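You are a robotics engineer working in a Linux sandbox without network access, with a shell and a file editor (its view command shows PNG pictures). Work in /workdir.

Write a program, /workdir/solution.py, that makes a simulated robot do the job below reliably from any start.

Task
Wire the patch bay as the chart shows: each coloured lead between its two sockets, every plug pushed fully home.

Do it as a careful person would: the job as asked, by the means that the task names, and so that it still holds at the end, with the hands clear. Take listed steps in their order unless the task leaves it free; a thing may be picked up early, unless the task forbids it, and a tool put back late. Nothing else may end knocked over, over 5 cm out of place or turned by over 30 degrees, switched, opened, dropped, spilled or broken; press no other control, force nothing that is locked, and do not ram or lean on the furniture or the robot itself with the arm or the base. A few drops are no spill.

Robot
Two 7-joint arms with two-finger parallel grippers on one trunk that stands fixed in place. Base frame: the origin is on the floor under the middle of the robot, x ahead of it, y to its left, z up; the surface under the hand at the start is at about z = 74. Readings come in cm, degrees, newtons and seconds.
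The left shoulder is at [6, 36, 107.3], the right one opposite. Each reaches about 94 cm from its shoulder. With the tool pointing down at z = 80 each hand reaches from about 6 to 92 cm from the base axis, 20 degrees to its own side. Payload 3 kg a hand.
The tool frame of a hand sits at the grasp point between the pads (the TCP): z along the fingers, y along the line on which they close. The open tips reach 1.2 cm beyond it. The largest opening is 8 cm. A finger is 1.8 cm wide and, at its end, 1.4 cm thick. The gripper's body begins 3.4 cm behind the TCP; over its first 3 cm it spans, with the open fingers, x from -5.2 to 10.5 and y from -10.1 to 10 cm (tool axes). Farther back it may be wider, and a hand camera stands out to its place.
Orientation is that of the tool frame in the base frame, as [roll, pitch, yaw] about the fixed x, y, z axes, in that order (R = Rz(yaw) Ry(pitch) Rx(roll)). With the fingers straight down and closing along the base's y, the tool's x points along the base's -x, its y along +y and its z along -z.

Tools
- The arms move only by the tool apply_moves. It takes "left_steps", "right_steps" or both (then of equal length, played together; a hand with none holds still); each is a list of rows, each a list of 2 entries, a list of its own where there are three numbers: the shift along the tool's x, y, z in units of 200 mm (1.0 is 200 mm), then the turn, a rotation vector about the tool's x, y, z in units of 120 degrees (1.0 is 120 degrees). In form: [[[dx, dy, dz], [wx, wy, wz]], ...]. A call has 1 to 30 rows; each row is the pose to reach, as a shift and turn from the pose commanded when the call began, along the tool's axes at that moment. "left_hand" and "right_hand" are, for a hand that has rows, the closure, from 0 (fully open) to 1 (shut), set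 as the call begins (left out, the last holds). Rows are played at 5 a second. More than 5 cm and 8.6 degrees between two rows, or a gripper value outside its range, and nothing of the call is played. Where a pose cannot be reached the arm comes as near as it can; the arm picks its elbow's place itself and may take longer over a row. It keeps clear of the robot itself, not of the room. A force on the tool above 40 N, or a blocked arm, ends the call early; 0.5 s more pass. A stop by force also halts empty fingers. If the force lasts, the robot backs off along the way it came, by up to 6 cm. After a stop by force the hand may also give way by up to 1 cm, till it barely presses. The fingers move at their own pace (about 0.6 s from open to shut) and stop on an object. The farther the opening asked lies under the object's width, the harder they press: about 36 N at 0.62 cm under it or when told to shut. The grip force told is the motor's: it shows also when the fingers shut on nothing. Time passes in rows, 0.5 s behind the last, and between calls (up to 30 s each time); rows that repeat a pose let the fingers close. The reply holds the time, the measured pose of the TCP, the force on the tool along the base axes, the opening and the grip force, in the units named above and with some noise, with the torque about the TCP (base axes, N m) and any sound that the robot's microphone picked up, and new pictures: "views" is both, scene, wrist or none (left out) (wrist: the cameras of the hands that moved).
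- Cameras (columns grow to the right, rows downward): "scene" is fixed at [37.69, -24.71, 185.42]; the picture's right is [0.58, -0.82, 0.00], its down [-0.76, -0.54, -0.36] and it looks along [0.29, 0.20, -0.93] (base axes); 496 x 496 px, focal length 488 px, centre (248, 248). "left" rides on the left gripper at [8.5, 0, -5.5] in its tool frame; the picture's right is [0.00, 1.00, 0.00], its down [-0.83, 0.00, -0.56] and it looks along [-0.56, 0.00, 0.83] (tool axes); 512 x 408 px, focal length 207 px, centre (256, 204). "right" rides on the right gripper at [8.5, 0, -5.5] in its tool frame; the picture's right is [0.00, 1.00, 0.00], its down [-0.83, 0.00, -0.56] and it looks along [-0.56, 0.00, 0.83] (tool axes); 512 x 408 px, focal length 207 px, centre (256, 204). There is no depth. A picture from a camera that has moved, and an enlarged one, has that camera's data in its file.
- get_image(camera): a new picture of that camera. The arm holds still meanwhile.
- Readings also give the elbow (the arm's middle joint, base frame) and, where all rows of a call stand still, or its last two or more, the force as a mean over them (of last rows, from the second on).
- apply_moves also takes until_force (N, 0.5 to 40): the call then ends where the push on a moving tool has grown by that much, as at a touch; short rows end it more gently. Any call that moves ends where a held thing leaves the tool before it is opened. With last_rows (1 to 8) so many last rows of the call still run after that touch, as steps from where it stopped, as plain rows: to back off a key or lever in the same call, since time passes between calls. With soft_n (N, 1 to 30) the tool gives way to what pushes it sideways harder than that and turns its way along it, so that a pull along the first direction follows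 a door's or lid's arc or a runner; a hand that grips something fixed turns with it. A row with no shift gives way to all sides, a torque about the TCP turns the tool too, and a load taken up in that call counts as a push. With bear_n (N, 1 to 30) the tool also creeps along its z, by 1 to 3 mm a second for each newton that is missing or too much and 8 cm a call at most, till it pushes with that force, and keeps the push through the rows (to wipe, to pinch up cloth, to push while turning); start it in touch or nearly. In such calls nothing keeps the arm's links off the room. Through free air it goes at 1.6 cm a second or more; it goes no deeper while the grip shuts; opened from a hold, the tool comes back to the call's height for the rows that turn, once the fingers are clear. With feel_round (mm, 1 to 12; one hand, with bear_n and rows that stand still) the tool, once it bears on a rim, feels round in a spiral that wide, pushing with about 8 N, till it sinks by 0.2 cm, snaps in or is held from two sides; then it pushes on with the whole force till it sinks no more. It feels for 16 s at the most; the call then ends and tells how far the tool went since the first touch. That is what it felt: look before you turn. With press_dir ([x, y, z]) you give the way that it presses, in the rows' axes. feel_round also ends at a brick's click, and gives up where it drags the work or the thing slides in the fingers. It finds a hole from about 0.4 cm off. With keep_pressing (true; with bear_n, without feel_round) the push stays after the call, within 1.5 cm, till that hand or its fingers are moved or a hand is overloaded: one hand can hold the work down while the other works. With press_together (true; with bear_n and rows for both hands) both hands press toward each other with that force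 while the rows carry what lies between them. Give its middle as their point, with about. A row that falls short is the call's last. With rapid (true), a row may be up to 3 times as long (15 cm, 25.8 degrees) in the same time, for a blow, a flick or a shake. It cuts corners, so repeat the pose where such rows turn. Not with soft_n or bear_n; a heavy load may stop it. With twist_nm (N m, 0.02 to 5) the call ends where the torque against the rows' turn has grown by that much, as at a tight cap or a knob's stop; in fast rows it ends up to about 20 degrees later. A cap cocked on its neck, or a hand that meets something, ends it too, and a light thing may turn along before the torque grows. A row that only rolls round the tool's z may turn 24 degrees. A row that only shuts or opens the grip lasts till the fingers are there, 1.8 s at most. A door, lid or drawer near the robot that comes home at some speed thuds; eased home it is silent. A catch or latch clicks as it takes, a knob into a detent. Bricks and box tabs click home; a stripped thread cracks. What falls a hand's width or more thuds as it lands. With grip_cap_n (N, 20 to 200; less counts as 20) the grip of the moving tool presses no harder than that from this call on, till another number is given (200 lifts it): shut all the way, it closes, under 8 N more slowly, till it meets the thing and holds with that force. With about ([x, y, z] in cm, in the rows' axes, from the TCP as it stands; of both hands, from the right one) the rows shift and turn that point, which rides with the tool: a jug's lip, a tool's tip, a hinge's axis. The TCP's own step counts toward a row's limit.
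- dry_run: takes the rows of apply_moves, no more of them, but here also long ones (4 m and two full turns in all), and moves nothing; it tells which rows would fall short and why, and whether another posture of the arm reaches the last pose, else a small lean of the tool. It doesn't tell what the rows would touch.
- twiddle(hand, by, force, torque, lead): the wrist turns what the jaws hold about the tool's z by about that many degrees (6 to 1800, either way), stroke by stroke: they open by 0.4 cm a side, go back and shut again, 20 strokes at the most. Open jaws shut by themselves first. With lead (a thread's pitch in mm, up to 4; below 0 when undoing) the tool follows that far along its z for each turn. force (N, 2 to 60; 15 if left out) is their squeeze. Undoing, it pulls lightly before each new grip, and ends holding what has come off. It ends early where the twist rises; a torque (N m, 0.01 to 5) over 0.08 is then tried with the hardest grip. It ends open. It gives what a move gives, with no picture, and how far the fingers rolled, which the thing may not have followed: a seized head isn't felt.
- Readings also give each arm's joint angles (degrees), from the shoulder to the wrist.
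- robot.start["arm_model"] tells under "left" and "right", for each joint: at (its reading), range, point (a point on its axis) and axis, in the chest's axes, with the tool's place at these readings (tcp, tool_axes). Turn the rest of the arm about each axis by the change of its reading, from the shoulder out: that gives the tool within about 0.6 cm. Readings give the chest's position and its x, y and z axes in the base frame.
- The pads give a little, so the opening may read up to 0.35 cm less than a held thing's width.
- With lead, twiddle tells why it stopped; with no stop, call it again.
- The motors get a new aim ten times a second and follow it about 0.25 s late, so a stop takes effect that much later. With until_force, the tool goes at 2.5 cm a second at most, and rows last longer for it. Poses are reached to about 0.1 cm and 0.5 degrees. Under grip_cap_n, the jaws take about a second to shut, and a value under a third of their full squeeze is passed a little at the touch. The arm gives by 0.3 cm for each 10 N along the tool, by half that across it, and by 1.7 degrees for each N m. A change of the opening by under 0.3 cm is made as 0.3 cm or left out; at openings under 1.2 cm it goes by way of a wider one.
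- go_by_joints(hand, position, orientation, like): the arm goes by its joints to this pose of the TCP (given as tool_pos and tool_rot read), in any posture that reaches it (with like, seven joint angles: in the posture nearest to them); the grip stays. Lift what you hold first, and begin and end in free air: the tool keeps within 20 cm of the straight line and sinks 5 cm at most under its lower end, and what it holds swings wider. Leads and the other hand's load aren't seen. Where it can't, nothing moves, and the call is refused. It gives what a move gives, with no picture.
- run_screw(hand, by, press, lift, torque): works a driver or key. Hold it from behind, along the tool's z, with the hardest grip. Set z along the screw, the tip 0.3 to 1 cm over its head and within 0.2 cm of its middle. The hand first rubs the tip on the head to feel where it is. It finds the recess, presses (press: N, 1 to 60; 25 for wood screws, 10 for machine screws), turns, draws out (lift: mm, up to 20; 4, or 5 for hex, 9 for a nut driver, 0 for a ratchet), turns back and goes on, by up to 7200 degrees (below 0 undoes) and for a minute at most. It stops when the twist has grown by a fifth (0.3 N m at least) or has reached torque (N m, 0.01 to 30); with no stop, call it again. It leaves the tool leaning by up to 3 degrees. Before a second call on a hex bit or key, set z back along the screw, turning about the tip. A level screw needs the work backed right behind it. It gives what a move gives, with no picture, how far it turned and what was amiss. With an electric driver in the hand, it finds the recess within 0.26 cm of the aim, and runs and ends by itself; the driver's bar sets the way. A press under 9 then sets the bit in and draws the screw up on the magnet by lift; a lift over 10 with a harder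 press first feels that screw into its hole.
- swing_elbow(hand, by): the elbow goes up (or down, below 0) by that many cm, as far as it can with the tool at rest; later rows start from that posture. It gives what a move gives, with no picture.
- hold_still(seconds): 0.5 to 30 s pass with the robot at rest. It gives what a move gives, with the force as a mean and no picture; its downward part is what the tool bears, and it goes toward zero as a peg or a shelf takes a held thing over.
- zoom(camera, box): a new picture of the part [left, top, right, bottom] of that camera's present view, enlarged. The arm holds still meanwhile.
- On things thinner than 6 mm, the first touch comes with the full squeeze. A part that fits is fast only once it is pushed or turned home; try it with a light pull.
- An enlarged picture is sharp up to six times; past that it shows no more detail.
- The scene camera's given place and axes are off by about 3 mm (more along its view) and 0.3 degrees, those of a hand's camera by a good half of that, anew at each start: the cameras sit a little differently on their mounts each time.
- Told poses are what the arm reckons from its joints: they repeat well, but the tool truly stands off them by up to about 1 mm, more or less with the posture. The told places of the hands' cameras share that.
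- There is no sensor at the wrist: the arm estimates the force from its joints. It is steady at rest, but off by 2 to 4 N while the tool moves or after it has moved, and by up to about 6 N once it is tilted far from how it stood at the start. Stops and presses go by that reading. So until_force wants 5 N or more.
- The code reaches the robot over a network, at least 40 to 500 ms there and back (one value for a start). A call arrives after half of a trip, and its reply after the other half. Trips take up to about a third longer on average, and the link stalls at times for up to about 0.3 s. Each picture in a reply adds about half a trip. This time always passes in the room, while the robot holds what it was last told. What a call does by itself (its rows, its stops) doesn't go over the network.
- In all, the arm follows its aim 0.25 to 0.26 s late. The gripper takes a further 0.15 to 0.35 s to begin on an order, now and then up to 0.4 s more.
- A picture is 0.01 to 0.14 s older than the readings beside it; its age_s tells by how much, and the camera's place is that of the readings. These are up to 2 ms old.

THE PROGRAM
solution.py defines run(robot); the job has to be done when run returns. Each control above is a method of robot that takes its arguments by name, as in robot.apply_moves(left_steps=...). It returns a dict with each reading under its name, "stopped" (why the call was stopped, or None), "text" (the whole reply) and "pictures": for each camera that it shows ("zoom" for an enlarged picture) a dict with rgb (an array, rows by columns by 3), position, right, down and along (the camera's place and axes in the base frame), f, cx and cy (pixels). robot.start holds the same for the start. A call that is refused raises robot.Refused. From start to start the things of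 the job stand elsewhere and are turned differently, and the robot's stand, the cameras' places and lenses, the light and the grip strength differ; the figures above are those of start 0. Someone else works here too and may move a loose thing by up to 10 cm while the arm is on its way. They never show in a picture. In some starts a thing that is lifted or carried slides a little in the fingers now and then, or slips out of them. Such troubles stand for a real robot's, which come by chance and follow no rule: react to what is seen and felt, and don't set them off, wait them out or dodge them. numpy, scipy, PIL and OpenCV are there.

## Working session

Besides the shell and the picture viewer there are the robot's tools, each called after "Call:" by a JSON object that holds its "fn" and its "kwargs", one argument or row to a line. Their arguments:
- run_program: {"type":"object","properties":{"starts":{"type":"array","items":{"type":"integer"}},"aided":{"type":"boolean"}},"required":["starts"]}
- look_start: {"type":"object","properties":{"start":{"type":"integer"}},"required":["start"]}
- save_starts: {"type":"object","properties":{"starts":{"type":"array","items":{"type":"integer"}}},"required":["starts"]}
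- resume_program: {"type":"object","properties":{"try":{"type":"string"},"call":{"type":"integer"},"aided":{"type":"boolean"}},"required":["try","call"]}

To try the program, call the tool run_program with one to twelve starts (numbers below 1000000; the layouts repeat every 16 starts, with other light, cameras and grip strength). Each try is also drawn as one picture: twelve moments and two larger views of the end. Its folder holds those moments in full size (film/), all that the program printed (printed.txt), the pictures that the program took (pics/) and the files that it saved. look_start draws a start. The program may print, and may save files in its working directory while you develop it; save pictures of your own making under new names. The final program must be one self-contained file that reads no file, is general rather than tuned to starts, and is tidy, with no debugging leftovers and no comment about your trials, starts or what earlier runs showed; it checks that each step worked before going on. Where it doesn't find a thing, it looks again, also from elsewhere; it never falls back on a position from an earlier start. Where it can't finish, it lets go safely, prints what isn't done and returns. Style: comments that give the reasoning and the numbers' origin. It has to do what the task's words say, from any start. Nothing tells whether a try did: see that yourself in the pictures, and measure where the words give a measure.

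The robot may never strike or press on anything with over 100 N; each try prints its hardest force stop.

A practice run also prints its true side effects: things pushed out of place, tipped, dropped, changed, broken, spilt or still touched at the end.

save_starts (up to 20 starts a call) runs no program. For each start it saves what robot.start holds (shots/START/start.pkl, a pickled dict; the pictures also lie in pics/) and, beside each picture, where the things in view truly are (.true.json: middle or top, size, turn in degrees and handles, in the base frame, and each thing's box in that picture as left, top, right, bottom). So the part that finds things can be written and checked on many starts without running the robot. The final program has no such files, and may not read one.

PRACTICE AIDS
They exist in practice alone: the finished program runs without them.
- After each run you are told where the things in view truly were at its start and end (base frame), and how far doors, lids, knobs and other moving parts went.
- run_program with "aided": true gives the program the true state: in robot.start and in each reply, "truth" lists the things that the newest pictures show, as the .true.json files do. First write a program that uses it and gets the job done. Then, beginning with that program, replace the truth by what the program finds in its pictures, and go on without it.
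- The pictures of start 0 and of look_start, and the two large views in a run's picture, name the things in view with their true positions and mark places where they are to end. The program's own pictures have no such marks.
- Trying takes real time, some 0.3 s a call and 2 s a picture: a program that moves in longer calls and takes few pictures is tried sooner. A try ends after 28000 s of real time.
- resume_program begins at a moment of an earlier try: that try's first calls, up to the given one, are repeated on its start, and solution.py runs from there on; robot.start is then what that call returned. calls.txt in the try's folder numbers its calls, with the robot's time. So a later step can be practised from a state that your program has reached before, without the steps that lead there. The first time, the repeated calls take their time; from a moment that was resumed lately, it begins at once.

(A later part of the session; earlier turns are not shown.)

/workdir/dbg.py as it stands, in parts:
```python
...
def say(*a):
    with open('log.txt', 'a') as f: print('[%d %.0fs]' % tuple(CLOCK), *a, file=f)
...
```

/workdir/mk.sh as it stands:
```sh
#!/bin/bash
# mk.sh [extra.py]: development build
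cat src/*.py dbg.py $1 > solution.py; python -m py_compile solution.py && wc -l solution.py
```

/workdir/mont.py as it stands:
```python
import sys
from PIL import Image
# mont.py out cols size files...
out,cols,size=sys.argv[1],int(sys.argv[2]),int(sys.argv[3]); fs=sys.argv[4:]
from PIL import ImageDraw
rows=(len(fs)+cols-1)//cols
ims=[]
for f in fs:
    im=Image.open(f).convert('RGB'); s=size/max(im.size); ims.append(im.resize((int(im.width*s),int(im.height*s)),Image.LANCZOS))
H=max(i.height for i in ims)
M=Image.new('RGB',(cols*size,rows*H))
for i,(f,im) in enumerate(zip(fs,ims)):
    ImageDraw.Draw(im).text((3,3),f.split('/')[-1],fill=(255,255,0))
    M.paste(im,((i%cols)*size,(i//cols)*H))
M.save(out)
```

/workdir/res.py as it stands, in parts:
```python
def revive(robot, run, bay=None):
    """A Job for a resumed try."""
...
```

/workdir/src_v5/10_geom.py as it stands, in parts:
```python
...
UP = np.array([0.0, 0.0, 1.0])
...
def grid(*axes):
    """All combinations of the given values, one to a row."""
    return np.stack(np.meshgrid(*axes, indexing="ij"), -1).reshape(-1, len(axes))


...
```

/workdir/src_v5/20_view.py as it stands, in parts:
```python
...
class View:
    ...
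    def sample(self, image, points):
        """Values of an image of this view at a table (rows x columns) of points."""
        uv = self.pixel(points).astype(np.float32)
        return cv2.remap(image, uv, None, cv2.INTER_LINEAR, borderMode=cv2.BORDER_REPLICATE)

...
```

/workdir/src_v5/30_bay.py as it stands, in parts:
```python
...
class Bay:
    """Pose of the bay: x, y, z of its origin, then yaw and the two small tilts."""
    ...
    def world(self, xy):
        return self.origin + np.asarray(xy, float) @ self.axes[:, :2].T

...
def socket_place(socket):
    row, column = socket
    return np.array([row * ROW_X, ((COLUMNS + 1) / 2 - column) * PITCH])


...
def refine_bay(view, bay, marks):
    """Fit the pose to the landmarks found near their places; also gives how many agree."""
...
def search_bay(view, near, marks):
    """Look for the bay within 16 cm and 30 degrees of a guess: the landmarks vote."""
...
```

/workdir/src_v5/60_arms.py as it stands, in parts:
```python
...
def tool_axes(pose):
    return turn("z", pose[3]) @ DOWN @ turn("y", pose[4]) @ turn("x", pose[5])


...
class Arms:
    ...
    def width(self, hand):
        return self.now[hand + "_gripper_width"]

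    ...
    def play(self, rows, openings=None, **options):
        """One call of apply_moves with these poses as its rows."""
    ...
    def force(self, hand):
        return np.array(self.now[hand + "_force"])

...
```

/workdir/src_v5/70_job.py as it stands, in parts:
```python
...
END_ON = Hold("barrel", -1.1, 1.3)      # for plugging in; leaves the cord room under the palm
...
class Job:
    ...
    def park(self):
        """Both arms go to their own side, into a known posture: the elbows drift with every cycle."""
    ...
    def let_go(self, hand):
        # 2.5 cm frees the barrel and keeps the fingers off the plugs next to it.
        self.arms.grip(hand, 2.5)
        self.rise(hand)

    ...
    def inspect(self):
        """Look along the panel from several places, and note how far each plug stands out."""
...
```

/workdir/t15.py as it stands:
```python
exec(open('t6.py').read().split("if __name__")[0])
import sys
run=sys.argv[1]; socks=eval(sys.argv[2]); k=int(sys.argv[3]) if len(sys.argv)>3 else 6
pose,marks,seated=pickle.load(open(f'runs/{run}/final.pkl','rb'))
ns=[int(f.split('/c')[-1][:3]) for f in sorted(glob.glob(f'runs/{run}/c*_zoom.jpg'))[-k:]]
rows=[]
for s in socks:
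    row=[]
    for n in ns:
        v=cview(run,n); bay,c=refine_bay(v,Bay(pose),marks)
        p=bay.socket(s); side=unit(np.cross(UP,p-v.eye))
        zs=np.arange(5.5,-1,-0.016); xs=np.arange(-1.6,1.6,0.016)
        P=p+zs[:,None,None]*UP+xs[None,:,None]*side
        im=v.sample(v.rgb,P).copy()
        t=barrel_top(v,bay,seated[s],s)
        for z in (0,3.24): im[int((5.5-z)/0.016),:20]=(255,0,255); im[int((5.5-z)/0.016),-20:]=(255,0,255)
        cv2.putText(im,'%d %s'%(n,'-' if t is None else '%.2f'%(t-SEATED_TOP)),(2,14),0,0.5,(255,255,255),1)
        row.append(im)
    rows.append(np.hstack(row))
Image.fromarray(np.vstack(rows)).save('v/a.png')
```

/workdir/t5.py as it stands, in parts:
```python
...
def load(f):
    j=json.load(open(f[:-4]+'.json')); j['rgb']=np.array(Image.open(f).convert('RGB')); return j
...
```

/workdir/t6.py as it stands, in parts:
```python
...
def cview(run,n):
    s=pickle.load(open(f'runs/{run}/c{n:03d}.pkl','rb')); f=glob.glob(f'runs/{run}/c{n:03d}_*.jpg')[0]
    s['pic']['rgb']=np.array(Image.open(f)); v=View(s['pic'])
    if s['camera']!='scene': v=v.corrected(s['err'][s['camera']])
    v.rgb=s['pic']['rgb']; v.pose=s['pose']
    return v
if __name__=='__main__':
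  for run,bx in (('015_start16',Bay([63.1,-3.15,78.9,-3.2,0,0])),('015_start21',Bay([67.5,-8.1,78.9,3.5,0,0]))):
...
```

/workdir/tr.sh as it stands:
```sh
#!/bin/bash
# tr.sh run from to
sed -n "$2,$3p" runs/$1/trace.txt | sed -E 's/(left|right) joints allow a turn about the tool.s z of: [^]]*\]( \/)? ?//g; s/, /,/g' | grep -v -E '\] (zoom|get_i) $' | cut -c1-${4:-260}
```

View /workdir/v/b.png

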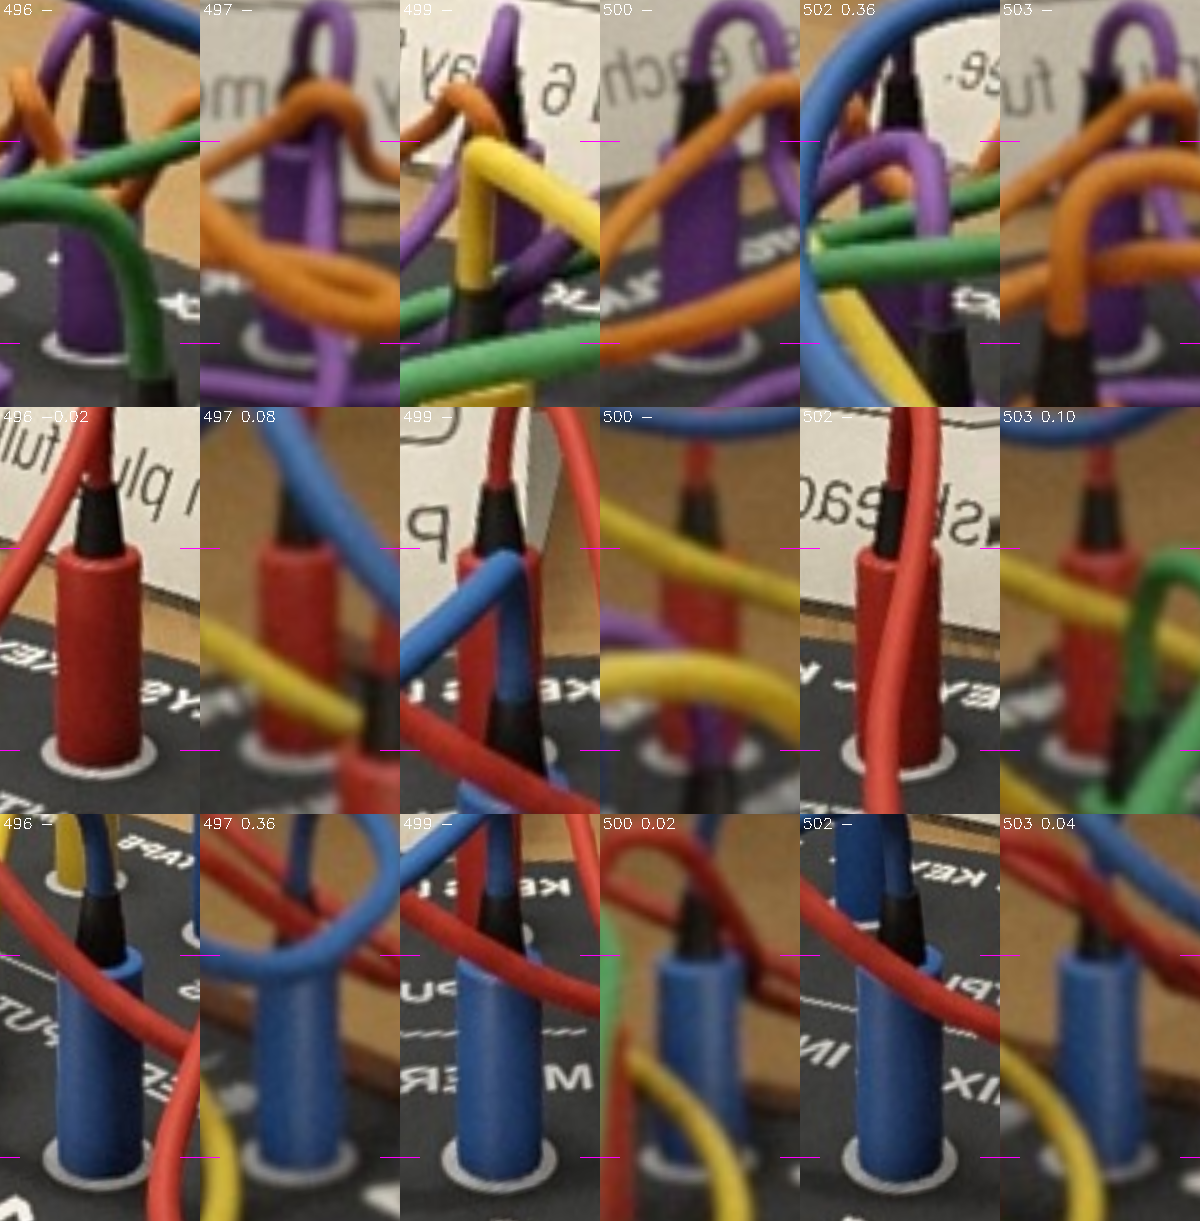

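View /workdir/v/a.png

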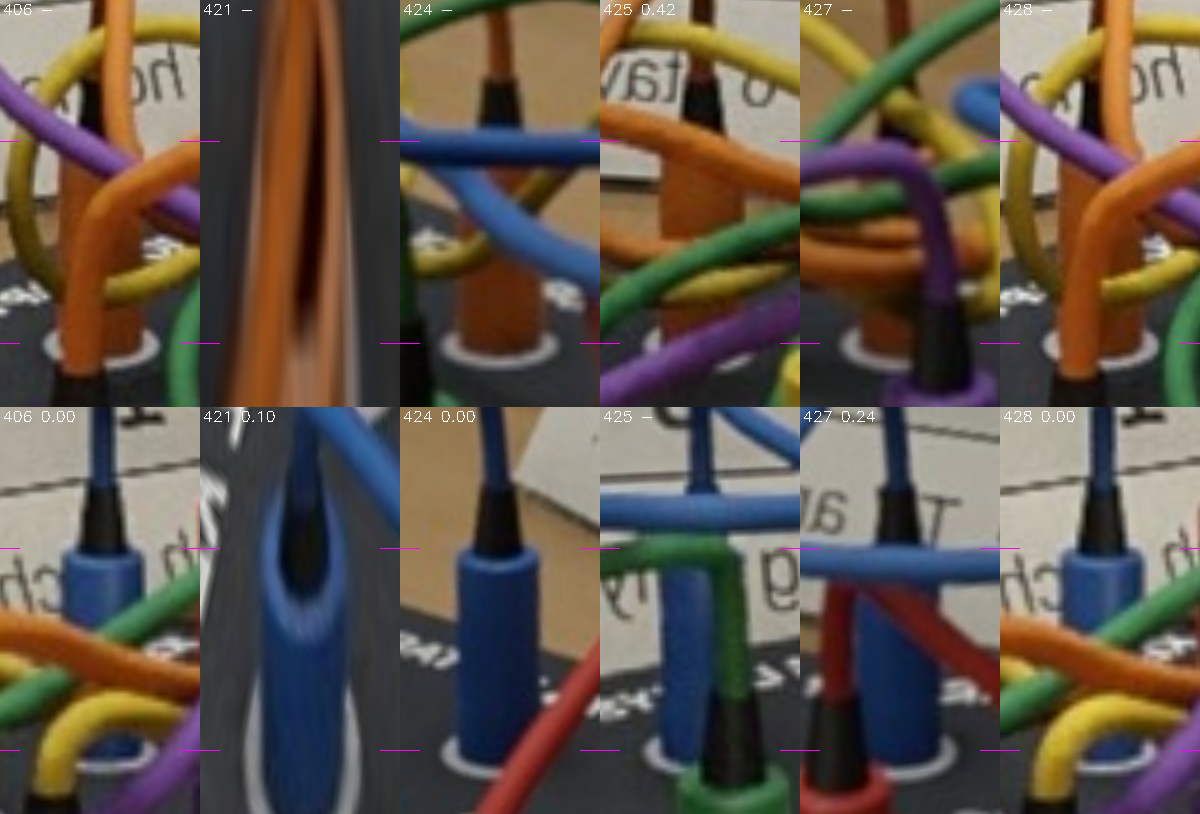

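```bash
cd /workdir && sed -i 's/^ns=.*/ns=eval(sys.argv[3])/; s/; k=int(sys.argv\[3\]) if len(sys.argv)>3 else 6//' t15.py && grep -h CHECK runs/035_start83/log.txt runs/035_start85/log.txt | cut -c1-420; ./tr.sh 035_start80 174 191 170; ./tr.sh 035_start80 392 401 60; ./tr.sh 035_start83 341 357 170;  ./tr.sh 035_start83 398 407 60
```

```text
[406 803s] CHECK {(-1, 1): [0.0, -0.02, 0.0, -0.02, -0.02, 0.0, -0.04, -0.02], (1, 2): [0.02, 0.0, -0.02, 0.02, 0.02, 0.02], (-1, 5): [0.04, 0.0, 0.02, 0.04, 0.04, 0.0, 0.02, 0.64], (1, 3): [-0.02, 0.02], (-1, 2): [-0.02, 0.0, 0.02, -0.02, 0.0, 0.0, 0.0], (1, 1): [-0.02, -0.02, 0.0, 0.0, 0.54], (-1, 4): [0.02, -0.02, 0.0, 0.0, 0.02, -0.02, 0.04, -0.02, 0.0], (1, 6): [0.0, 0.04, 0.06, 0.0], (-1, 7): [-0.02, 0.0, -0.02
[443 878s] CHECK {(-1, 1): [0.0, -0.02, -0.02, -0.02, -0.02], (1, 2): [0.0, -0.02, -0.02, 0.0, 0.02], (-1, 5): [0.02, 0.0, 0.02, 0.04], (1, 3): [0.0, 0.06, -0.06], (-1, 2): [-0.02, 0.0, 0.02, -0.02], (1, 1): [-0.02, -0.02, 0.0], (-1, 4): [0.02, -0.02, 0.0, -0.08, 0.02, -0.04], (1, 6): [0.0], (-1, 7): [-0.02, 0.0, 0.0], (1, 5): [-0.02], (-1, 3): [0.02, -0.04, 0.0, 0.0, -0.04], (1, 4): [-0.06, -0.02]}
[376 860s] CHECK {(-1, 2): [0.0, 0.02, -0.04, 0.02], (1, 1): [0.0, 0.12], (-1, 4): [0.06, 0.02, 0.04], (1, 6): [0.04, 0.04], (-1, 5): [0.42, 0.04], (1, 3): [0.1, -0.04, 0.08], (-1, 1): [0.0, 0.02, -0.02, 0.02], (1, 2): [0.0], (-1, 3): [0.08], (1, 4): [0.32], (-1, 7): [0.02, 0.04, 0.02], (1, 5): [0.04, 0.08]}
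[397 908s] CHECK {(-1, 2): [0.0, 0.02, -0.04, 0.04], (1, 1): [-0.02, 0.1], (-1, 4): [0.04, 0.02, 0.06], (1, 6): [0.04, 0.02], (-1, 5): [0.04], (1, 3): [0.04, -0.04, 0.04], (-1, 1): [0.0, 0.0, -0.02, 0.02], (1, 2): [0.0], (-1, 3): [0.1], (1, 4): [0.08], (-1, 7): [0.02, 0.04, 0.02], (1, 5): [0.06, 0.1]}
[418 959s] CHECK {(-1, 2): [-0.02, -0.02], (1, 1): [0.0, 0.02], (-1, 4): [0.04, 0.04], (1, 6): [0.02, 0.02], (-1, 5): [0.04, 0.04], (1, 3): [0.02, 0.08, 0.04], (-1, 1): [0.0, 0.02, -0.02], (1, 2): [0.0, 0.04], (-1, 3): [0.04], (1, 4): [0.06, -0.02], (-1, 7): [0.0, 0.02, 0.02], (1, 5): [0.04, 0.06]}
[175 346.4s] apply | l [58.3,-15.2,85.5,-3.3,-0.2,-0.1] w1.29 F[1,1,0] J[58,49,-19,80,17,54,32] 
[176 351.1s] apply | l [58.3,-15.3,82.1,-3.0,0.1,-0.8] w1.29 F[0,1,3] J[58,53,-18,78,17,53,33] the left tool went since the first touch: [0.05,-0.07,-1.34] / stopped in r
[177 354.7s] apply | l [58.3,-15.3,81.7,-2.9,-0.8,-0.7] w1.26 F[2,0,29] J[58,53,-18,79,17,51,34] 
[178 356.7s] apply | l [58.3,-15.2,81.9,-2.9,-0.8,-0.8] w2.46 F[2,0,2] J[58,52,-18,79,16,51,34] 
[179 358.8s] apply | l [58.0,-15.0,83.1,-2.9,1.0,-0.6] w2.46 F[2,1,-1] J[57,51,-17,79,17,54,33] 
[180 360.4s] apply | l [58.2,-15.3,85.0,-2.9,0.1,-0.2] w2.46 F[2,2,-2] J[58,49,-17,79,16,54,33] 
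[181 363.3s] apply | l [63.3,-15.5,85.1,-2.9,0.3,0.2] w2.46 F[0,-1,0] J[52,58,-16,63,16,61,32] 
[182 367.7s] apply | l [63.2,-15.5,94.0,-2.9,-0.4,-0.1] w2.46 F[1,1,-2] J[52,51,-17,62,14,68,33] 
[183 368.9s] apply | l [63.3,-15.5,101.1,-2.9,0.1,0.1] w2.46 F[0,2,-1] J[51,49,-17,55,13,78,34] 
[185 370.5s] apply | l [58.4,-15.2,94.0,-3.3,0.2,0.1] w2.46 F[0,1,-1] J[58,42,-19,78,14,62,34] 
[187 372.7s] apply | l [58.4,-15.1,85.9,-3.3,0.1,-0.4] w2.48 F[2,2,0] J[57,48,-17,79,15,55,33] 
[188 375.3s] apply | l [58.4,-15.2,81.8,-3.3,-0.3,0.1] w2.47 F[1,2,3] J[56,52,-16,79,16,51,33] 
[189 376.6s] apply | l [58.3,-15.2,81.7,-3.2,-0.3,-0.1] w1.33 F[1,2,2] J[56,52,-16,79,16,51,33] 
[190 380.2s] apply | l [58.3,-15.3,81.5,-3.0,-1.0,-0.7] w1.33 F[2,2,29] J[57,53,-16,79,15,50,34] 
[191 382.2s] apply | l [58.3,-15.2,81.6,-3.0,-1.1,-0.8] w2.52 F[2,2,0] J[57,52,-16,79,15,50,34] 
[392 804.4s] go_by | r [46.0,-36.0,101.0,45.0,-0.3,0.1] w5.0
[393 806.5s] apply | l [46.3,21.9,94.9,-56.0,-35.0,-0.0] w8.
[396 812.8s] apply | l [42.0,6.0,95.1,-23.7,-35.0,0.1] w8.00
[399 816.4s] apply | l [44.1,13.8,95.0,-42.3,-34.7,-0.2] w8.
[342 688.1s] apply | r [59.2,0.8,85.4,-0.8,1.5,-0.3] w1.29 F[1,0,0] J[7,38,30,103,-24,46,50] 
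[343 692.1s] apply | r [59.3,0.8,81.9,-0.9,1.6,0.7] w1.29 F[-1,-3,5] J[9,42,28,102,-26,44,51] the right tool went since the first touch: [0.01,0.03,-2.36] / stopped in ro
[344 695.7s] apply | r [59.3,0.8,81.8,-0.8,1.5,0.7] w1.29 F[0,-2,30] J[10,42,27,102,-26,44,51] 
[345 697.7s] apply | r [59.3,0.8,81.9,-0.8,1.6,0.7] w2.47 F[1,-1,2] J[10,42,27,102,-26,44,51] 
[346 698.8s] apply | r [59.1,0.8,81.7,-0.8,1.5,0.6] w2.47 F[1,0,3] J[10,42,27,102,-26,44,51] stopped in row 2 (right hand): the force on the tool changed by as much as wa
[347 702.1s] apply | r [64.2,0.5,84.9,-0.8,0.2,0.2] w2.47 F[1,0,-1] J[10,44,27,93,-24,49,47] 
[348 706.5s] apply | r [64.4,0.8,94.0,-0.8,0.1,0.2] w2.47 F[1,-2,0] J[8,36,29,91,-20,58,44] 
[349 707.6s] apply | r [64.3,0.7,101.1,-0.8,-0.3,-0.3] w2.47 F[2,-2,-1] J[8,31,31,89,-17,65,43] 
[351 709.1s] apply | r [59.2,0.8,93.9,-0.6,0.3,-0.2] w2.47 F[1,0,1] J[6,29,32,103,-19,53,47] 
[353 711.1s] apply | r [59.2,0.8,85.7,-0.6,-0.3,0.3] w2.47 F[2,0,1] J[9,37,28,104,-24,45,50] 
[354 713.5s] apply | r [59.2,0.8,81.8,-0.6,0.1,0.1] w2.47 F[1,0,1] J[11,41,26,104,-25,42,51] 
[355 714.6s] apply | r [59.2,0.8,81.9,-0.6,0.1,0.1] w1.29 F[1,-1,1] J[11,41,26,104,-25,42,51] 
[356 718.2s] apply | r [59.2,0.8,81.7,-0.5,-0.5,0.3] w1.25 F[3,0,28] J[11,41,25,104,-26,41,51] 
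[357 720.4s] apply | r [59.2,0.8,81.7,-0.3,-0.3,0.0] w2.47 F[2,1,2] J[11,41,25,104,-26,41,51] heard: snap
[398 795.2s] apply | l [43.5,12.7,94.9,-39.4,-35.0,0.2] w7.9
[401 797.9s] apply | l [46.4,26.7,94.9,-61.2,-35.0,-0.1] w7.
[404 803.0s] apply | l [40.0,-3.2,94.9,-0.7,-34.7,-0.2] w7.9
[407 809.8s] go_by | l [46.0,36.0,101.0,-45.0,-0.3,-0.1] w7.
```

```bash
cd /workdir && grep -n "snap" runs/035_start80/trace.txt | cut -c1-40,150-330 | head -30; grep -h CHECK runs/035_start83/log.txt | cut -c400-700;  python t15.py 035_start80 '[(-1,7),(-1,5)]' '[394,395,397,398,400,401]'
```

```text
63:[63 117.9s] apply | r [59.1, -2.8, 81ol's z of: [120.0, -280.0] / the right tool went since the first touch: [0.06, 0.02, -1.82] / heard: snap / stopped in row 3 (right hand): it sank and bears again
91:[91 171.8s] apply | r [66.6, -11.5, 8ool's z of: [120.0, -270.0] / the right tool went since the first touch: [0.08, 0.01, -1.86] / heard: snap / stopped in row 3 (right hand): it sank and bears again
120:[120 235.5s] apply | l [58.9, -7.1, l's z of: [270.0, -110.0] / the left tool went since the first touch: [0.13, -0.03, -1.91] / heard: snap / stopped in row 3 (left hand): it sank and bears again, 
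147:[147 287.1s] apply | l [67.6, 0.7, 8 z of: [260.0, -110.0] / the left tool went since the first touch: [-0.04, -0.03, -1.85] / heard: snap / stopped in row 3 (left hand): it sank and bears again,
217:[217 433.9s] apply | r [66.8, -7.4, ol's z of: [120.0, -270.0] / the right tool went since the first touch: [0.01, 0.0, -1.84] / heard: snap / stopped in row 3 (right hand): it sank and bears again,
245:[245 495.2s] apply | r [59.4, 5.3, 8ool's z of: [100.0, -280.0] / the right tool went since the first touch: [0.08, 0.01, -1.85] / heard: snap / stopped in row 3 (right hand): it sank and bears again
271:[271 548.0s] apply | l [67.6, 9.0, 8's z of: [260.0, -130.0] / the left tool went since the first touch: [0.0, 0.02, -1.85] / heard: snap / stopped in row 3 (left hand): it sank and bears again, or
301:[301 615.0s] apply | l [59.7, 9.3, 8l's z of: [270.0, -130.0] / the left tool went since the first touch: [0.11, -0.02, -1.86] / heard: snap / stopped in row 3 (left hand): it sank and bears again, 
328:[328 670.7s] apply | l [67.8, 4.8, 8s z of: [260.0, -120.0] / the left tool went since the first touch: [0.03, 0.05, -1.84] / heard: snap / stopped in row 3 (left hand): it sank and bears again, o
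357:[357 734.1s] apply | r [59.2, 1.3, 8ol's z of: [110.0, -280.0] / the right tool went since the first touch: [0.07, 0.01, -1.82] / heard: snap / stopped in row 3 (right hand): it sank and bears again
384:[384 787.8s] apply | l [66.9, -3.3, l's z of: [260.0, -110.0] / the left tool went since the first touch: [-0.15, -0.01, -2.78] / heard: snap / stopped in row 3 (left hand): it sank and bears again,
422:[422 863.4s] apply | r [58.5, -15.1,e tool's z of: [130.0, -270.0] / heard: snap
): [-0.02, 0.0, -0.02, 0.0], (1, 5): [0.0, 0.0], (-1, 3): [0.14, 0.1, 0.12, 0.12, 0.1, 0.14, 0.1, 0.12, 0.68], (1, 4): []}
2]}
```

View /workdir/v/a.png

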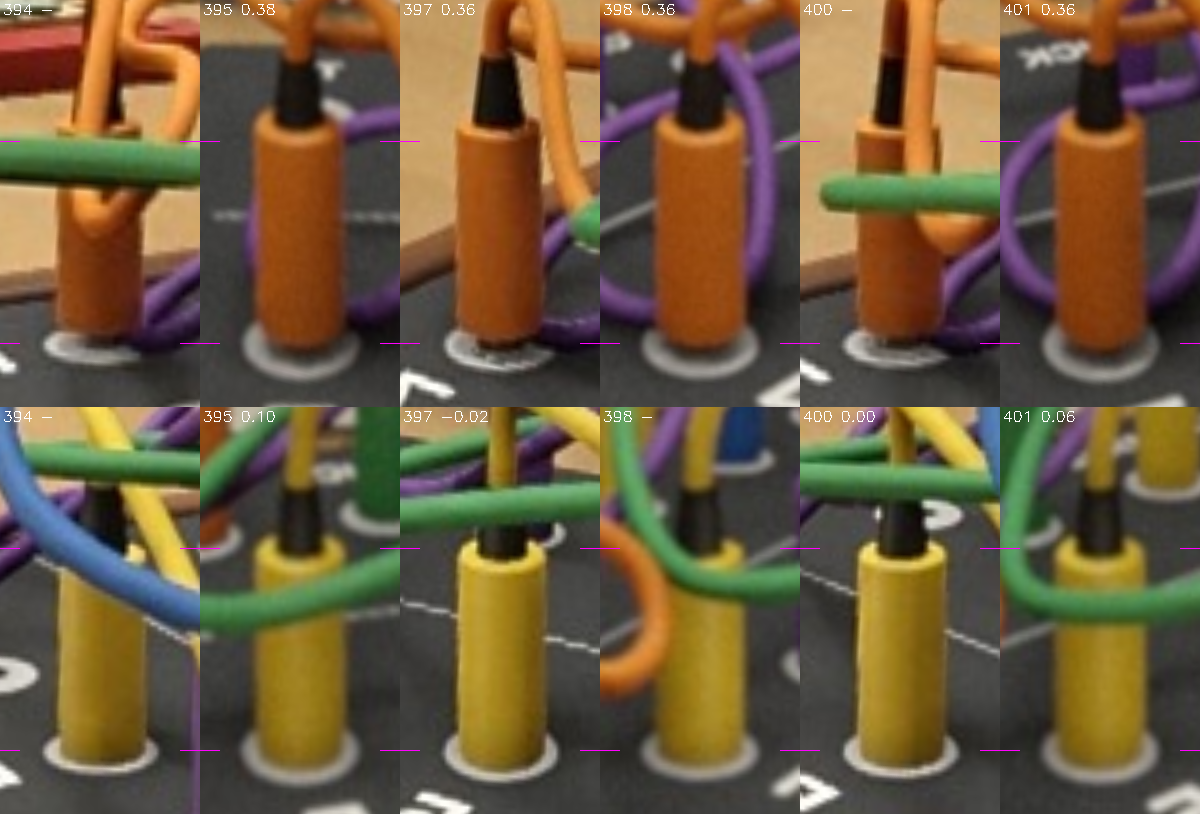

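```bash
cd /workdir && ls runs/035_start83/c3[89]*jpg runs/035_start83/c40*jpg | tr '\n' ' '; python t15.py 035_start83 '[(-1,3),(1,4)]' '[393,394,396,397,405,406]'; cp v/a.png v/b.png; python mont.py v/a.png 2 620 runs/035_start80/c173_left.jpg runs/035_start80/c186_left.jpg runs/035_start83/c340_right.jpg runs/035_start83/c352_right.jpg
```

```text
runs/035_start83/c381_left.jpg runs/035_start83/c389_zoom.jpg runs/035_start83/c393_zoom.jpg runs/035_start83/c394_zoom.jpg runs/035_start83/c396_zoom.jpg runs/035_start83/c397_zoom.jpg runs/035_start83/c399_zoom.jpg runs/035_start83/c400_zoom.jpg runs/035_start83/c402_zoom.jpg runs/035_start83/c403_zoom.jpg runs/035_start83/c405_zoom.jpg runs/035_start83/c406_zoom.jpg Traceback (most recent call last):
  File "/workdir/mont.py", line 9, in <module>
    im=Image.open(f).convert('RGB'); s=size/max(im.size); ims.append(im.resize((int(im.width*s),int(im.height*s)),Image.LANCZOS))
       ~~~~~~~~~~^^^
    fp = builtins.open(filename, "rb")
FileNotFoundError: [Errno 2] No such file or directory: 'runs/035_start80/c173_left.jpg'
```

View /workdir/v/b.png

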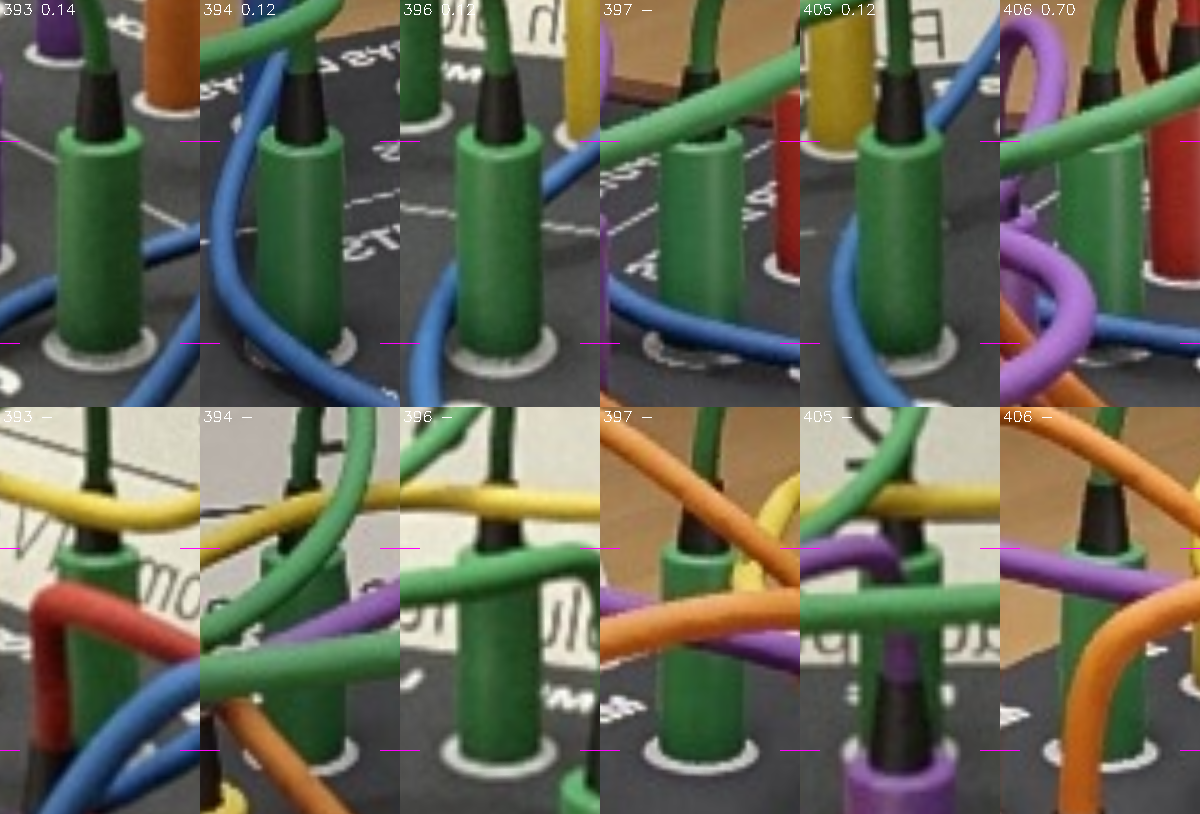

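```bash
cd /workdir && cat > t16.py <<'E'
exec(open('t6.py').read().split("if __name__")[0])
import sys
rows=[]
for run,s,ns in eval(sys.argv[1]):
    pose,marks,seated=pickle.load(open(f'runs/{run}/final.pkl','rb'))
    row=[]
    for n in ns:
        v=cview(run,n); bay,c=refine_bay(v,Bay(pose),marks)
        if c<8: bay,c=search_bay(v,Bay(pose),marks)
        xs=np.arange(4,-4,-0.02)
        P=bay.world(grid(xs,xs)+socket_place(s)).reshape(len(xs),len(xs),3)
        im=v.sample(v.rgb,P).copy()
        cv2.circle(im,(200,200),35,(255,0,255),1)
        cv2.putText(im,'%s %d'%(run,n),(2,14),0,0.5,(255,255,255),1)
        row.append(im)
    rows.append(np.hstack(row))
Image.fromarray(np.vstack(rows)).save('v/a.png')
E
ls runs/035_start80/c1[78]*jpg runs/035_start83/c3[345]*jpg runs/034_start81/c2[345]*jpg runs/034_start86/c3[123]*jpg | tr '\n' ' '
```

```text
runs/034_start81/c232_zoom.jpg runs/034_start81/c238_zoom.jpg runs/034_start81/c240_left.jpg runs/034_start81/c249_zoom.jpg runs/034_start81/c253_zoom.jpg runs/034_start81/c255_zoom.jpg runs/034_start86/c313_zoom.jpg runs/034_start86/c319_zoom.jpg runs/034_start86/c321_right.jpg runs/034_start86/c330_zoom.jpg runs/034_start86/c334_zoom.jpg runs/034_start86/c336_zoom.jpg runs/035_start80/c172_zoom.jpg runs/035_start80/c174_left.jpg runs/035_start80/c184_zoom.jpg runs/035_start80/c186_left.jpg runs/035_start83/c333_zoom.jpg runs/035_start83/c339_zoom.jpg runs/035_start83/c341_right.jpg runs/035_start83/c350_zoom.jpg runs/035_start83/c352_right.jpg 
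```

```bash
cd /workdir && python t16.py "[('035_start80',(-1,7),[174,184,186]),('035_start83',(-1,3),[341,350,352]),('034_start81',(1,3),[240,249,249]),('034_start86',(-1,3),[321,330,330])]"
```

```text
(no output)
```

View /workdir/v/a.png

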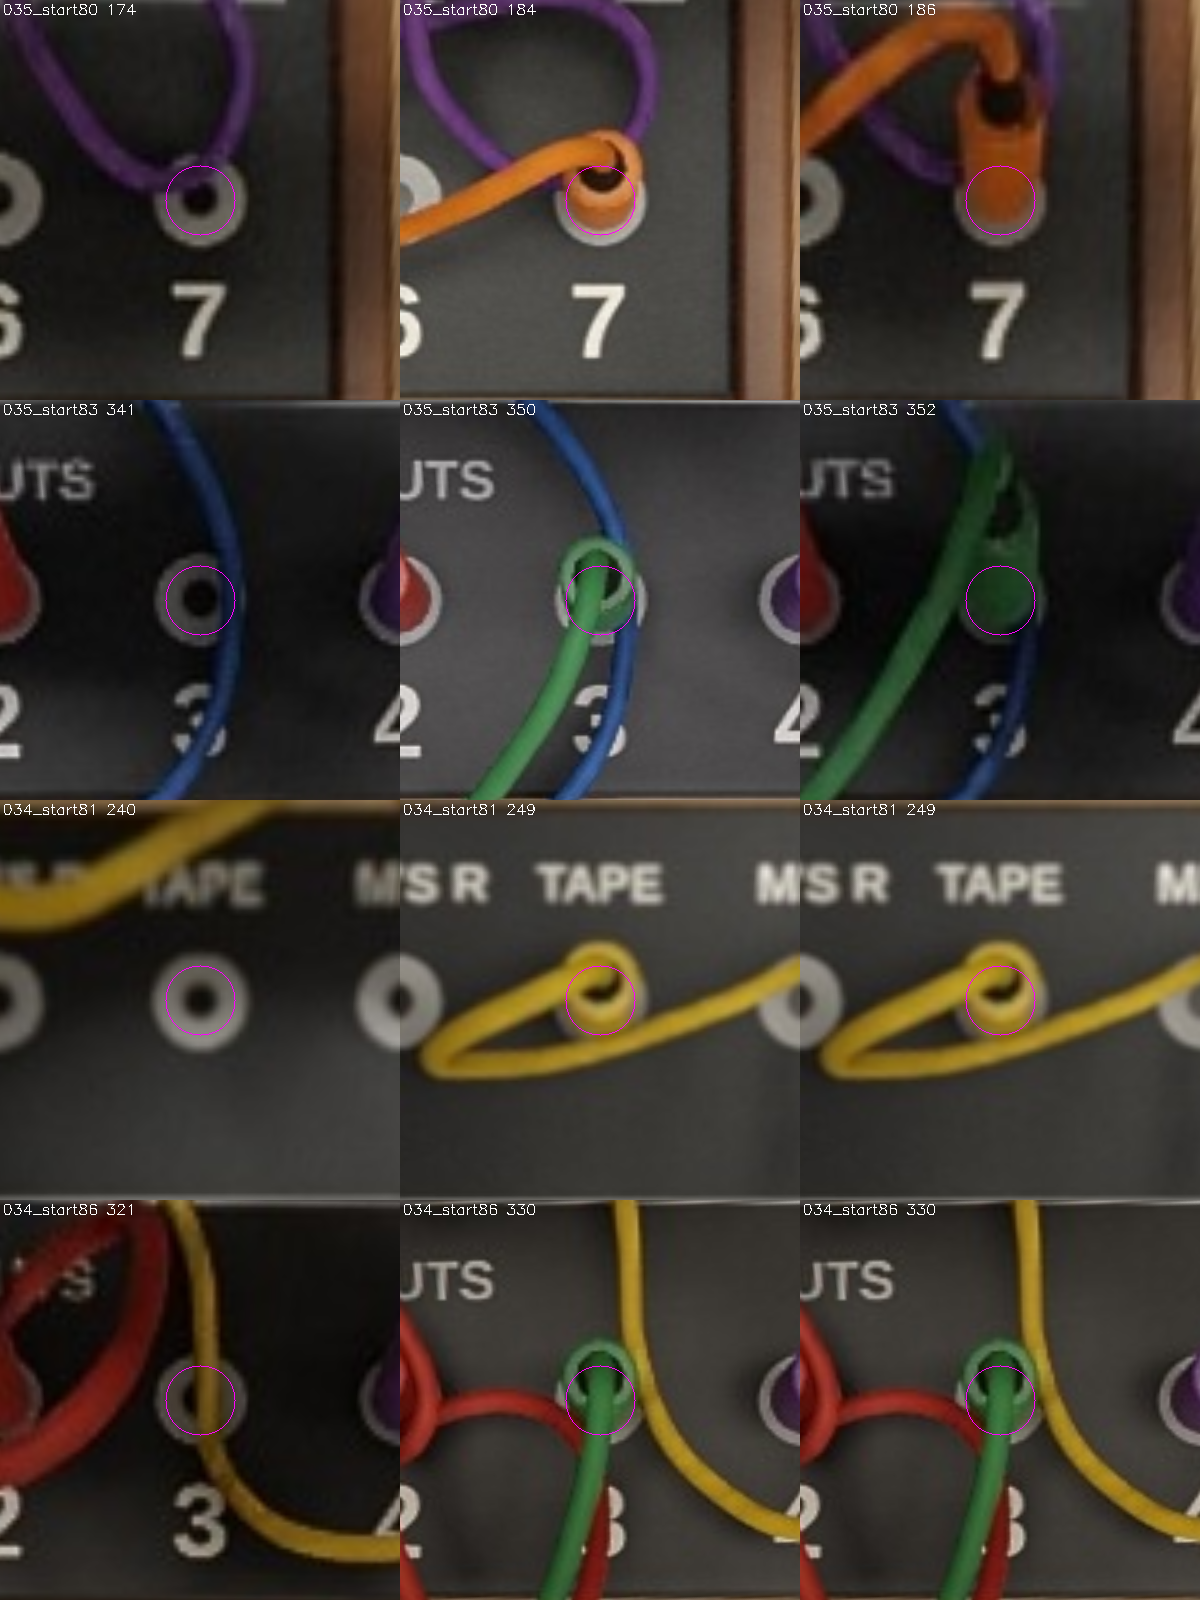

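```bash
cd /workdir && cat res.py; cat e30.py; sed -n 170,180p runs/035_start80/calls.txt | cut -c1-200; grep -n "^\[17[0-7] " runs/035_start80/log.txt;  grep -n "^\[3[34][0-9] " runs/035_start83/log.txt
```

```text
def revive(robot, run, bay=None):
    """A Job for a resumed try."""
    from PIL import Image
    d = '/workdir/runs/' + run + '/'
    job = Job.__new__(Job); arms = job.arms = Arms.__new__(Arms)
    arms.robot = robot; arms.now = dict(robot.start); arms.yaw = {h: 0.0 for h in HANDS}
    arms.first_view, arms.first_pose = {}, {}
    for h, n in (('left', 2), ('right', 3)):
        s = pickle.load(open(d + 'c%03d.pkl' % n, 'rb')); s['pic']['rgb'] = np.array(Image.open(d + 'c%03d_%s.jpg' % (n, h)))
        arms.first_view[h] = View(s['pic']); arms.first_pose[h] = s['pose'][h]
    arms.camera_error = pickle.load(open(d + 'c011.pkl', 'rb'))['err']
    arms.shoulder = {h: np.array([6, 36 * SIDE[h], 107.3]) for h in HANDS}
    s = pickle.load(open(d + 'c011.pkl', 'rb')); s['pic']['rgb'] = np.array(Image.open(d + 'c011_zoom.jpg'))
    view = View(s['pic']).corrected(arms.camera_error['left'])
    job.bay, _ = search_bay(view, Bay([*(s['pose']['left'][:3] + [2, 0, -15]), 0, 0, 0]), ring_marks())
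    job.marks = ring_marks() + print_marks(view, job.bay)
    job.chart = {'blue': [(-1, 1), (1, 2)], 'red': [(-1, 2), (1, 1)], 'green': [(-1, 3), (1, 4)], 'purple': [(-1, 4), (1, 6)], 'yellow': [(-1, 5), (1, 3)], 'orange': [(-1, 7), (1, 5)]}
    job.loose = {c: [] for c in job.chart}; job.expected = {}; job.seated = {}; job.shunned = []; job.caught = set(); job.lifted = set(); job.holds = {}; job.proud = {}; job.wanted = None
    if not all(h + '_tool_pos' in arms.now for h in HANDS): arms.call('hold_still', seconds=0.5)
    return job
def run(robot):
    job = revive(robot, '032_start79')
    arms = job.arms
    job.seated = {(-1, 1): 'blue', (1, 2): 'blue'}
    job.holds['right'] = BY_BARREL
    job.expected['yellow'] = np.array([56, -20, 74.7])
    old = arms.call
    def call(name, **a):
        if name == 'apply_moves': a['views'] = 'scene'
        r = old(name, **a)
        say([(t['name'], t['centre']) for t in r.get('truth', []) if 'yellow' in t['name']] if isinstance(r.get('truth'), list) else str(r.get('truth'))[:300])
        return r
    arms.call = call
    job.lay_out('right', 'yellow')
170 337.4 s apply_moves
171 341.3 s apply_moves
172 341.4 s zoom
173 344.3 s apply_moves
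174 344.4 s get_image
175 346.4 s apply_moves
176 351.1 s apply_moves
177 354.7 s apply_moves
178 356.7 s apply_moves
179 358.8 s apply_moves
180 360.4 s apply_moves
124:[172 341s] held [ 0.12  1.28 89.86] [0.71]
125:[174 344s] bay [63.05 -3.2  78.95 -3.21  0.12  0.09] 19
126:[176 351s] feel [ 0.03 -0.12 -3.35  0.3   0.3  -0.7 ] depth 2.65 False stopped in row 3 (left hand): it sank and bears again, or is 1.29
127:[177 355s] soft [ 0.   -0.13 -3.79  0.4  -0.6  -0.6 ] depth 3.09 False 1.26
218:[330 664s] spot [38.    0.74 74.  ]
219:[333 671s] held [ 0.65 -2.89 -0.89] [0.64]
220:[336 678s] took 1.29 [0.6, -0.1, 1.8] [-0.6, -0.5, 0.8]
221:[339 684s] held [-0.06  1.17 91.58] [0.56]
222:[341 686s] bay [63.16 -3.32 78.95 -0.59  0.05 -0.04] 13
223:[343 692s] feel [ 0.1  -0.05 -3.55 -0.1   0.1   1.  ] depth 2.81 False stopped in row 3 (right hand): it sank and bears again, or i 1.29
224:[344 696s] soft [ 0.13 -0.04 -3.62  0.    0.    1.  ] depth 2.88 False 1.29
```

```bash
cd /workdir && cat > e31.py <<'E'
def run(robot):
    import json
    run_, hand, colour, socket = ('035_start80', 'left', 'orange', (-1, 7)) if robot.start.get('time', 0) < 500 else ('035_start83', 'right', 'green', (-1, 3))
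    job = revive(robot, run_)
    arms = job.arms
    job.seated = {socket: colour}
    job.holds[hand] = END_ON
    pose = arms.pose(hand)
    say(pose)
    down = -UP @ tool_axes(pose)
    for k in range(3):
        rows = [pose + [0, 0, 0, a, 0, 0] for a in (0, 0, 0, 0, 7, 14, 7, 0, -7, -14, -7, 0, 7, 14, 7, 0, -7, -14, -7, 0, 0)]
        r = arms.play({hand: rows}, bear_n=30, soft_n=2, press_dir=down.tolist())
        say(k, arms.pose(hand), arms.force(hand), arms.width(hand), 'snap' in r['text'], r['stopped'])
        if 'snap' in r['text']: break
        pose = arms.pose(hand)
    job.let_go(hand)
    say([t for t in arms.now.get('truth', []) if colour in t['name']])
    job.park(); job.inspect()
E
cat res.py e31.py > x.py; ./mk.sh x.py
```

```text
1751 solution.py
```

Call:
{"fn": "resume_program", "kwargs": {
  "try": "035_start80",
  "call": 176,
  "aided": true
}}

```text
start 80: the program ran to its end; ended at 383 s after 17 calls; force stops 0; side effects: none; picture: runs/036_start80/film.png
truly, at the start (base frame, cm): red patch lead middle [63.5, 25.5, 74.3]; red plug middle [52.3, 28.7, 74.7], turned -66.0 degrees; red plug middle [51.9, 24.5, 74.7], turned -88.0 degrees; blue patch lead middle [79.0, -49.1, 74.3]; blue plug middle [70.3, -41.4, 74.7], turned -20.0 degrees; blue plug middle [68.1, -45.0, 74.7], turned 50.0 degrees; yellow patch lead middle [69.8, -24.7, 74.3]; yellow plug middle [58.2, -23.5, 74.7], turned 62.0 degrees; yellow plug middle [58.5, -27.7, 74.7], turned 83.0 degrees; green patch lead middle [59.6, 38.9, 74.3]; green plug middle [47.9, 38.5, 74.7], turned 80.0 degrees; green plug middle [48.8, 34.4, 74.7], turned -66.0 degrees; orange patch lead middle [79.5, -32.9, 74.3]; orange plug middle [69.1, -30.2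, 74.7], turned 97.0 degrees; orange plug middle [70.1, -34.3, 74.7], turned 98.0 degrees; purple patch lead middle [57.7, 14.5, 74.4]
truly, at the end (base frame, cm): red patch lead middle [63.5, 25.5, 74.3]; red plug middle [52.3, 28.7, 74.7], turned -66.0 degrees; red plug middle [51.9, 24.5, 74.7], turned -88.0 degrees; blue patch lead middle [79.0, -49.1, 74.3]; blue plug middle [70.3, -41.4, 74.7], turned -20.0 degrees; blue plug middle [68.1, -45.0, 74.7], turned 50.0 degrees; yellow patch lead middle [59.7, 1.0, 82.6]; yellow plug middle [67.4, 0.8, 79.5], turned -133.0 degrees; yellow plug middle [58.9, -7.0, 79.5], turned -9.0 degrees; green patch lead middle [59.6, 38.9, 74.3]; green plug middle [47.9, 38.5, 74.7], turned 80.0 degrees; green plug middle [48.8, 34.4, 74.7], turned -66.0 degrees; orange patch lead middle [55.9, -6.5, 81.8]; orange plug middle [58.5, -15.2, 79.5], turned -9.0 degrees; orange plug middle [45.6, -6.9, 74.8], turned 3.0 degrees; purple patch lead middle [61.2, -10.7, 82.7]
```

```bash
cd /workdir; cat runs/036_start80/log.txt | cut -c1-250
```

```text
[0 0s] [ 58.31 -15.26  82.09  -3.     0.1   -0.8 ]
[1 357s] 0 [ 58.31 -15.25  81.42  -3.5   -0.4   -0.8 ] [ 1.2  2.1 29.6] 1.31 True None
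[5 365s] HOOKED level 5 0 [ 60.66 -15.32  85.06  -3.3    0.     0.2 ] [-0.8 -0.4 -0.2]
[9 371s] bay [63.04 -3.22 79.03 -3.23  0.17  0.05] 25
[9 371s] [{'name': 'orange patch lead', 'centre': [55.9, -6.5, 81.8], 'corners': [[58.5, -15.2, 82.9], [58.1, -4.3, 86.1], [55.4, -1.1, 80.5], [49.0, -7.1, 75.3]], 'top_z': 86.1}, {'name': 'orange plug', 'centre': [58.5, -15.2, 79.5], 'size': [1.4, 1
[13 378s] bay [63.02 -2.99 78.93 -3.27  0.08  0.01] 22
[14 378s] bay [62.93 -3.17 78.94 -3.25  0.14  0.09] 19
[16 382s] bay [62.98 -3.06 78.93 -3.3   0.1   0.04] 21
[17 382s] bay [63.01 -3.29 78.92 -3.23  0.03  0.08] 15
[17 382s] CHECK {(-1, 7): [0.04, 0.08, 0.04, 0.08]}
```

Call:
{"fn": "resume_program", "kwargs": {
  "try": "035_start83",
  "call": 343,
  "aided": true
}}

```text
start 83: the program ran to its end; ended at 723 s after 15 calls; force stops 0; side effects: none; picture: runs/037_start83/film.png
truly, at the start (base frame, cm): red patch lead middle [57.2, 24.5, 74.7]; red plug middle [46.3, 20.2, 74.7], turned 120.0 degrees; red plug middle [48.6, 16.7, 74.7], turned 121.0 degrees; blue patch lead middle [57.5, -29.2, 74.3]; blue plug middle [46.7, -30.9, 74.7], turned 24.0 degrees; blue plug middle [48.2, -34.9, 74.7], turned 103.0 degrees; yellow patch lead middle [73.6, -24.6, 74.3]; yellow plug middle [64.0, -22.5, 74.7], turned -18.0 degrees; yellow plug middle [63.9, -26.7, 74.7], turned 62.0 degrees; green patch lead middle [78.9, 36.0, 74.3]; green plug middle [68.9, 42.0, 74.7], turned 48.0 degrees; green plug middle [67.4, 38.1, 74.7], turned -99.0 degrees; orange patch lead middle [75.1, -37.4, 74.3]; orange plug middle [64.8, -31.9, 74.7], turned 32.0 degrees; orange plug middle [63.6, -35.9, 74.7], turned 59.0 degrees; purple patch lead middle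 [68.8, 21.6, 74.3]
truly, at the end (base frame, cm): red patch lead middle [62.7, 10.8, 82.1]; red plug middle [59.4, 4.8, 79.5], turned 0.0 degrees; red plug middle [67.4, 8.8, 79.5], turned 115.0 degrees; blue patch lead middle [59.9, 3.9, 81.5]; blue plug middle [59.4, 8.9, 79.5], turned -2.0 degrees; blue plug middle [67.4, 4.7, 79.5], turned 49.0 degrees; yellow patch lead middle [61.4, -6.7, 83.7]; yellow plug middle [59.2, -7.5, 79.5], turned -5.0 degrees; yellow plug middle [67.3, 0.6, 79.5], turned 26.0 degrees; green patch lead middle [50.4, 2.3, 78.8]; green plug middle [42.1, -9.6, 74.7], turned 157.0 degrees; green plug middle [59.3, 0.7, 79.5], turned 5.0 degrees; orange patch lead middle [59.6, -8.6, 82.8]; orange plug middle [67.2, -7.6, 79.5], turned -34.0 degrees; orange plug middle [59.1, -15.7, 79.5], turned -6.0 degrees; purple patch lead middle [58.8, -10.4, 84.4]
```

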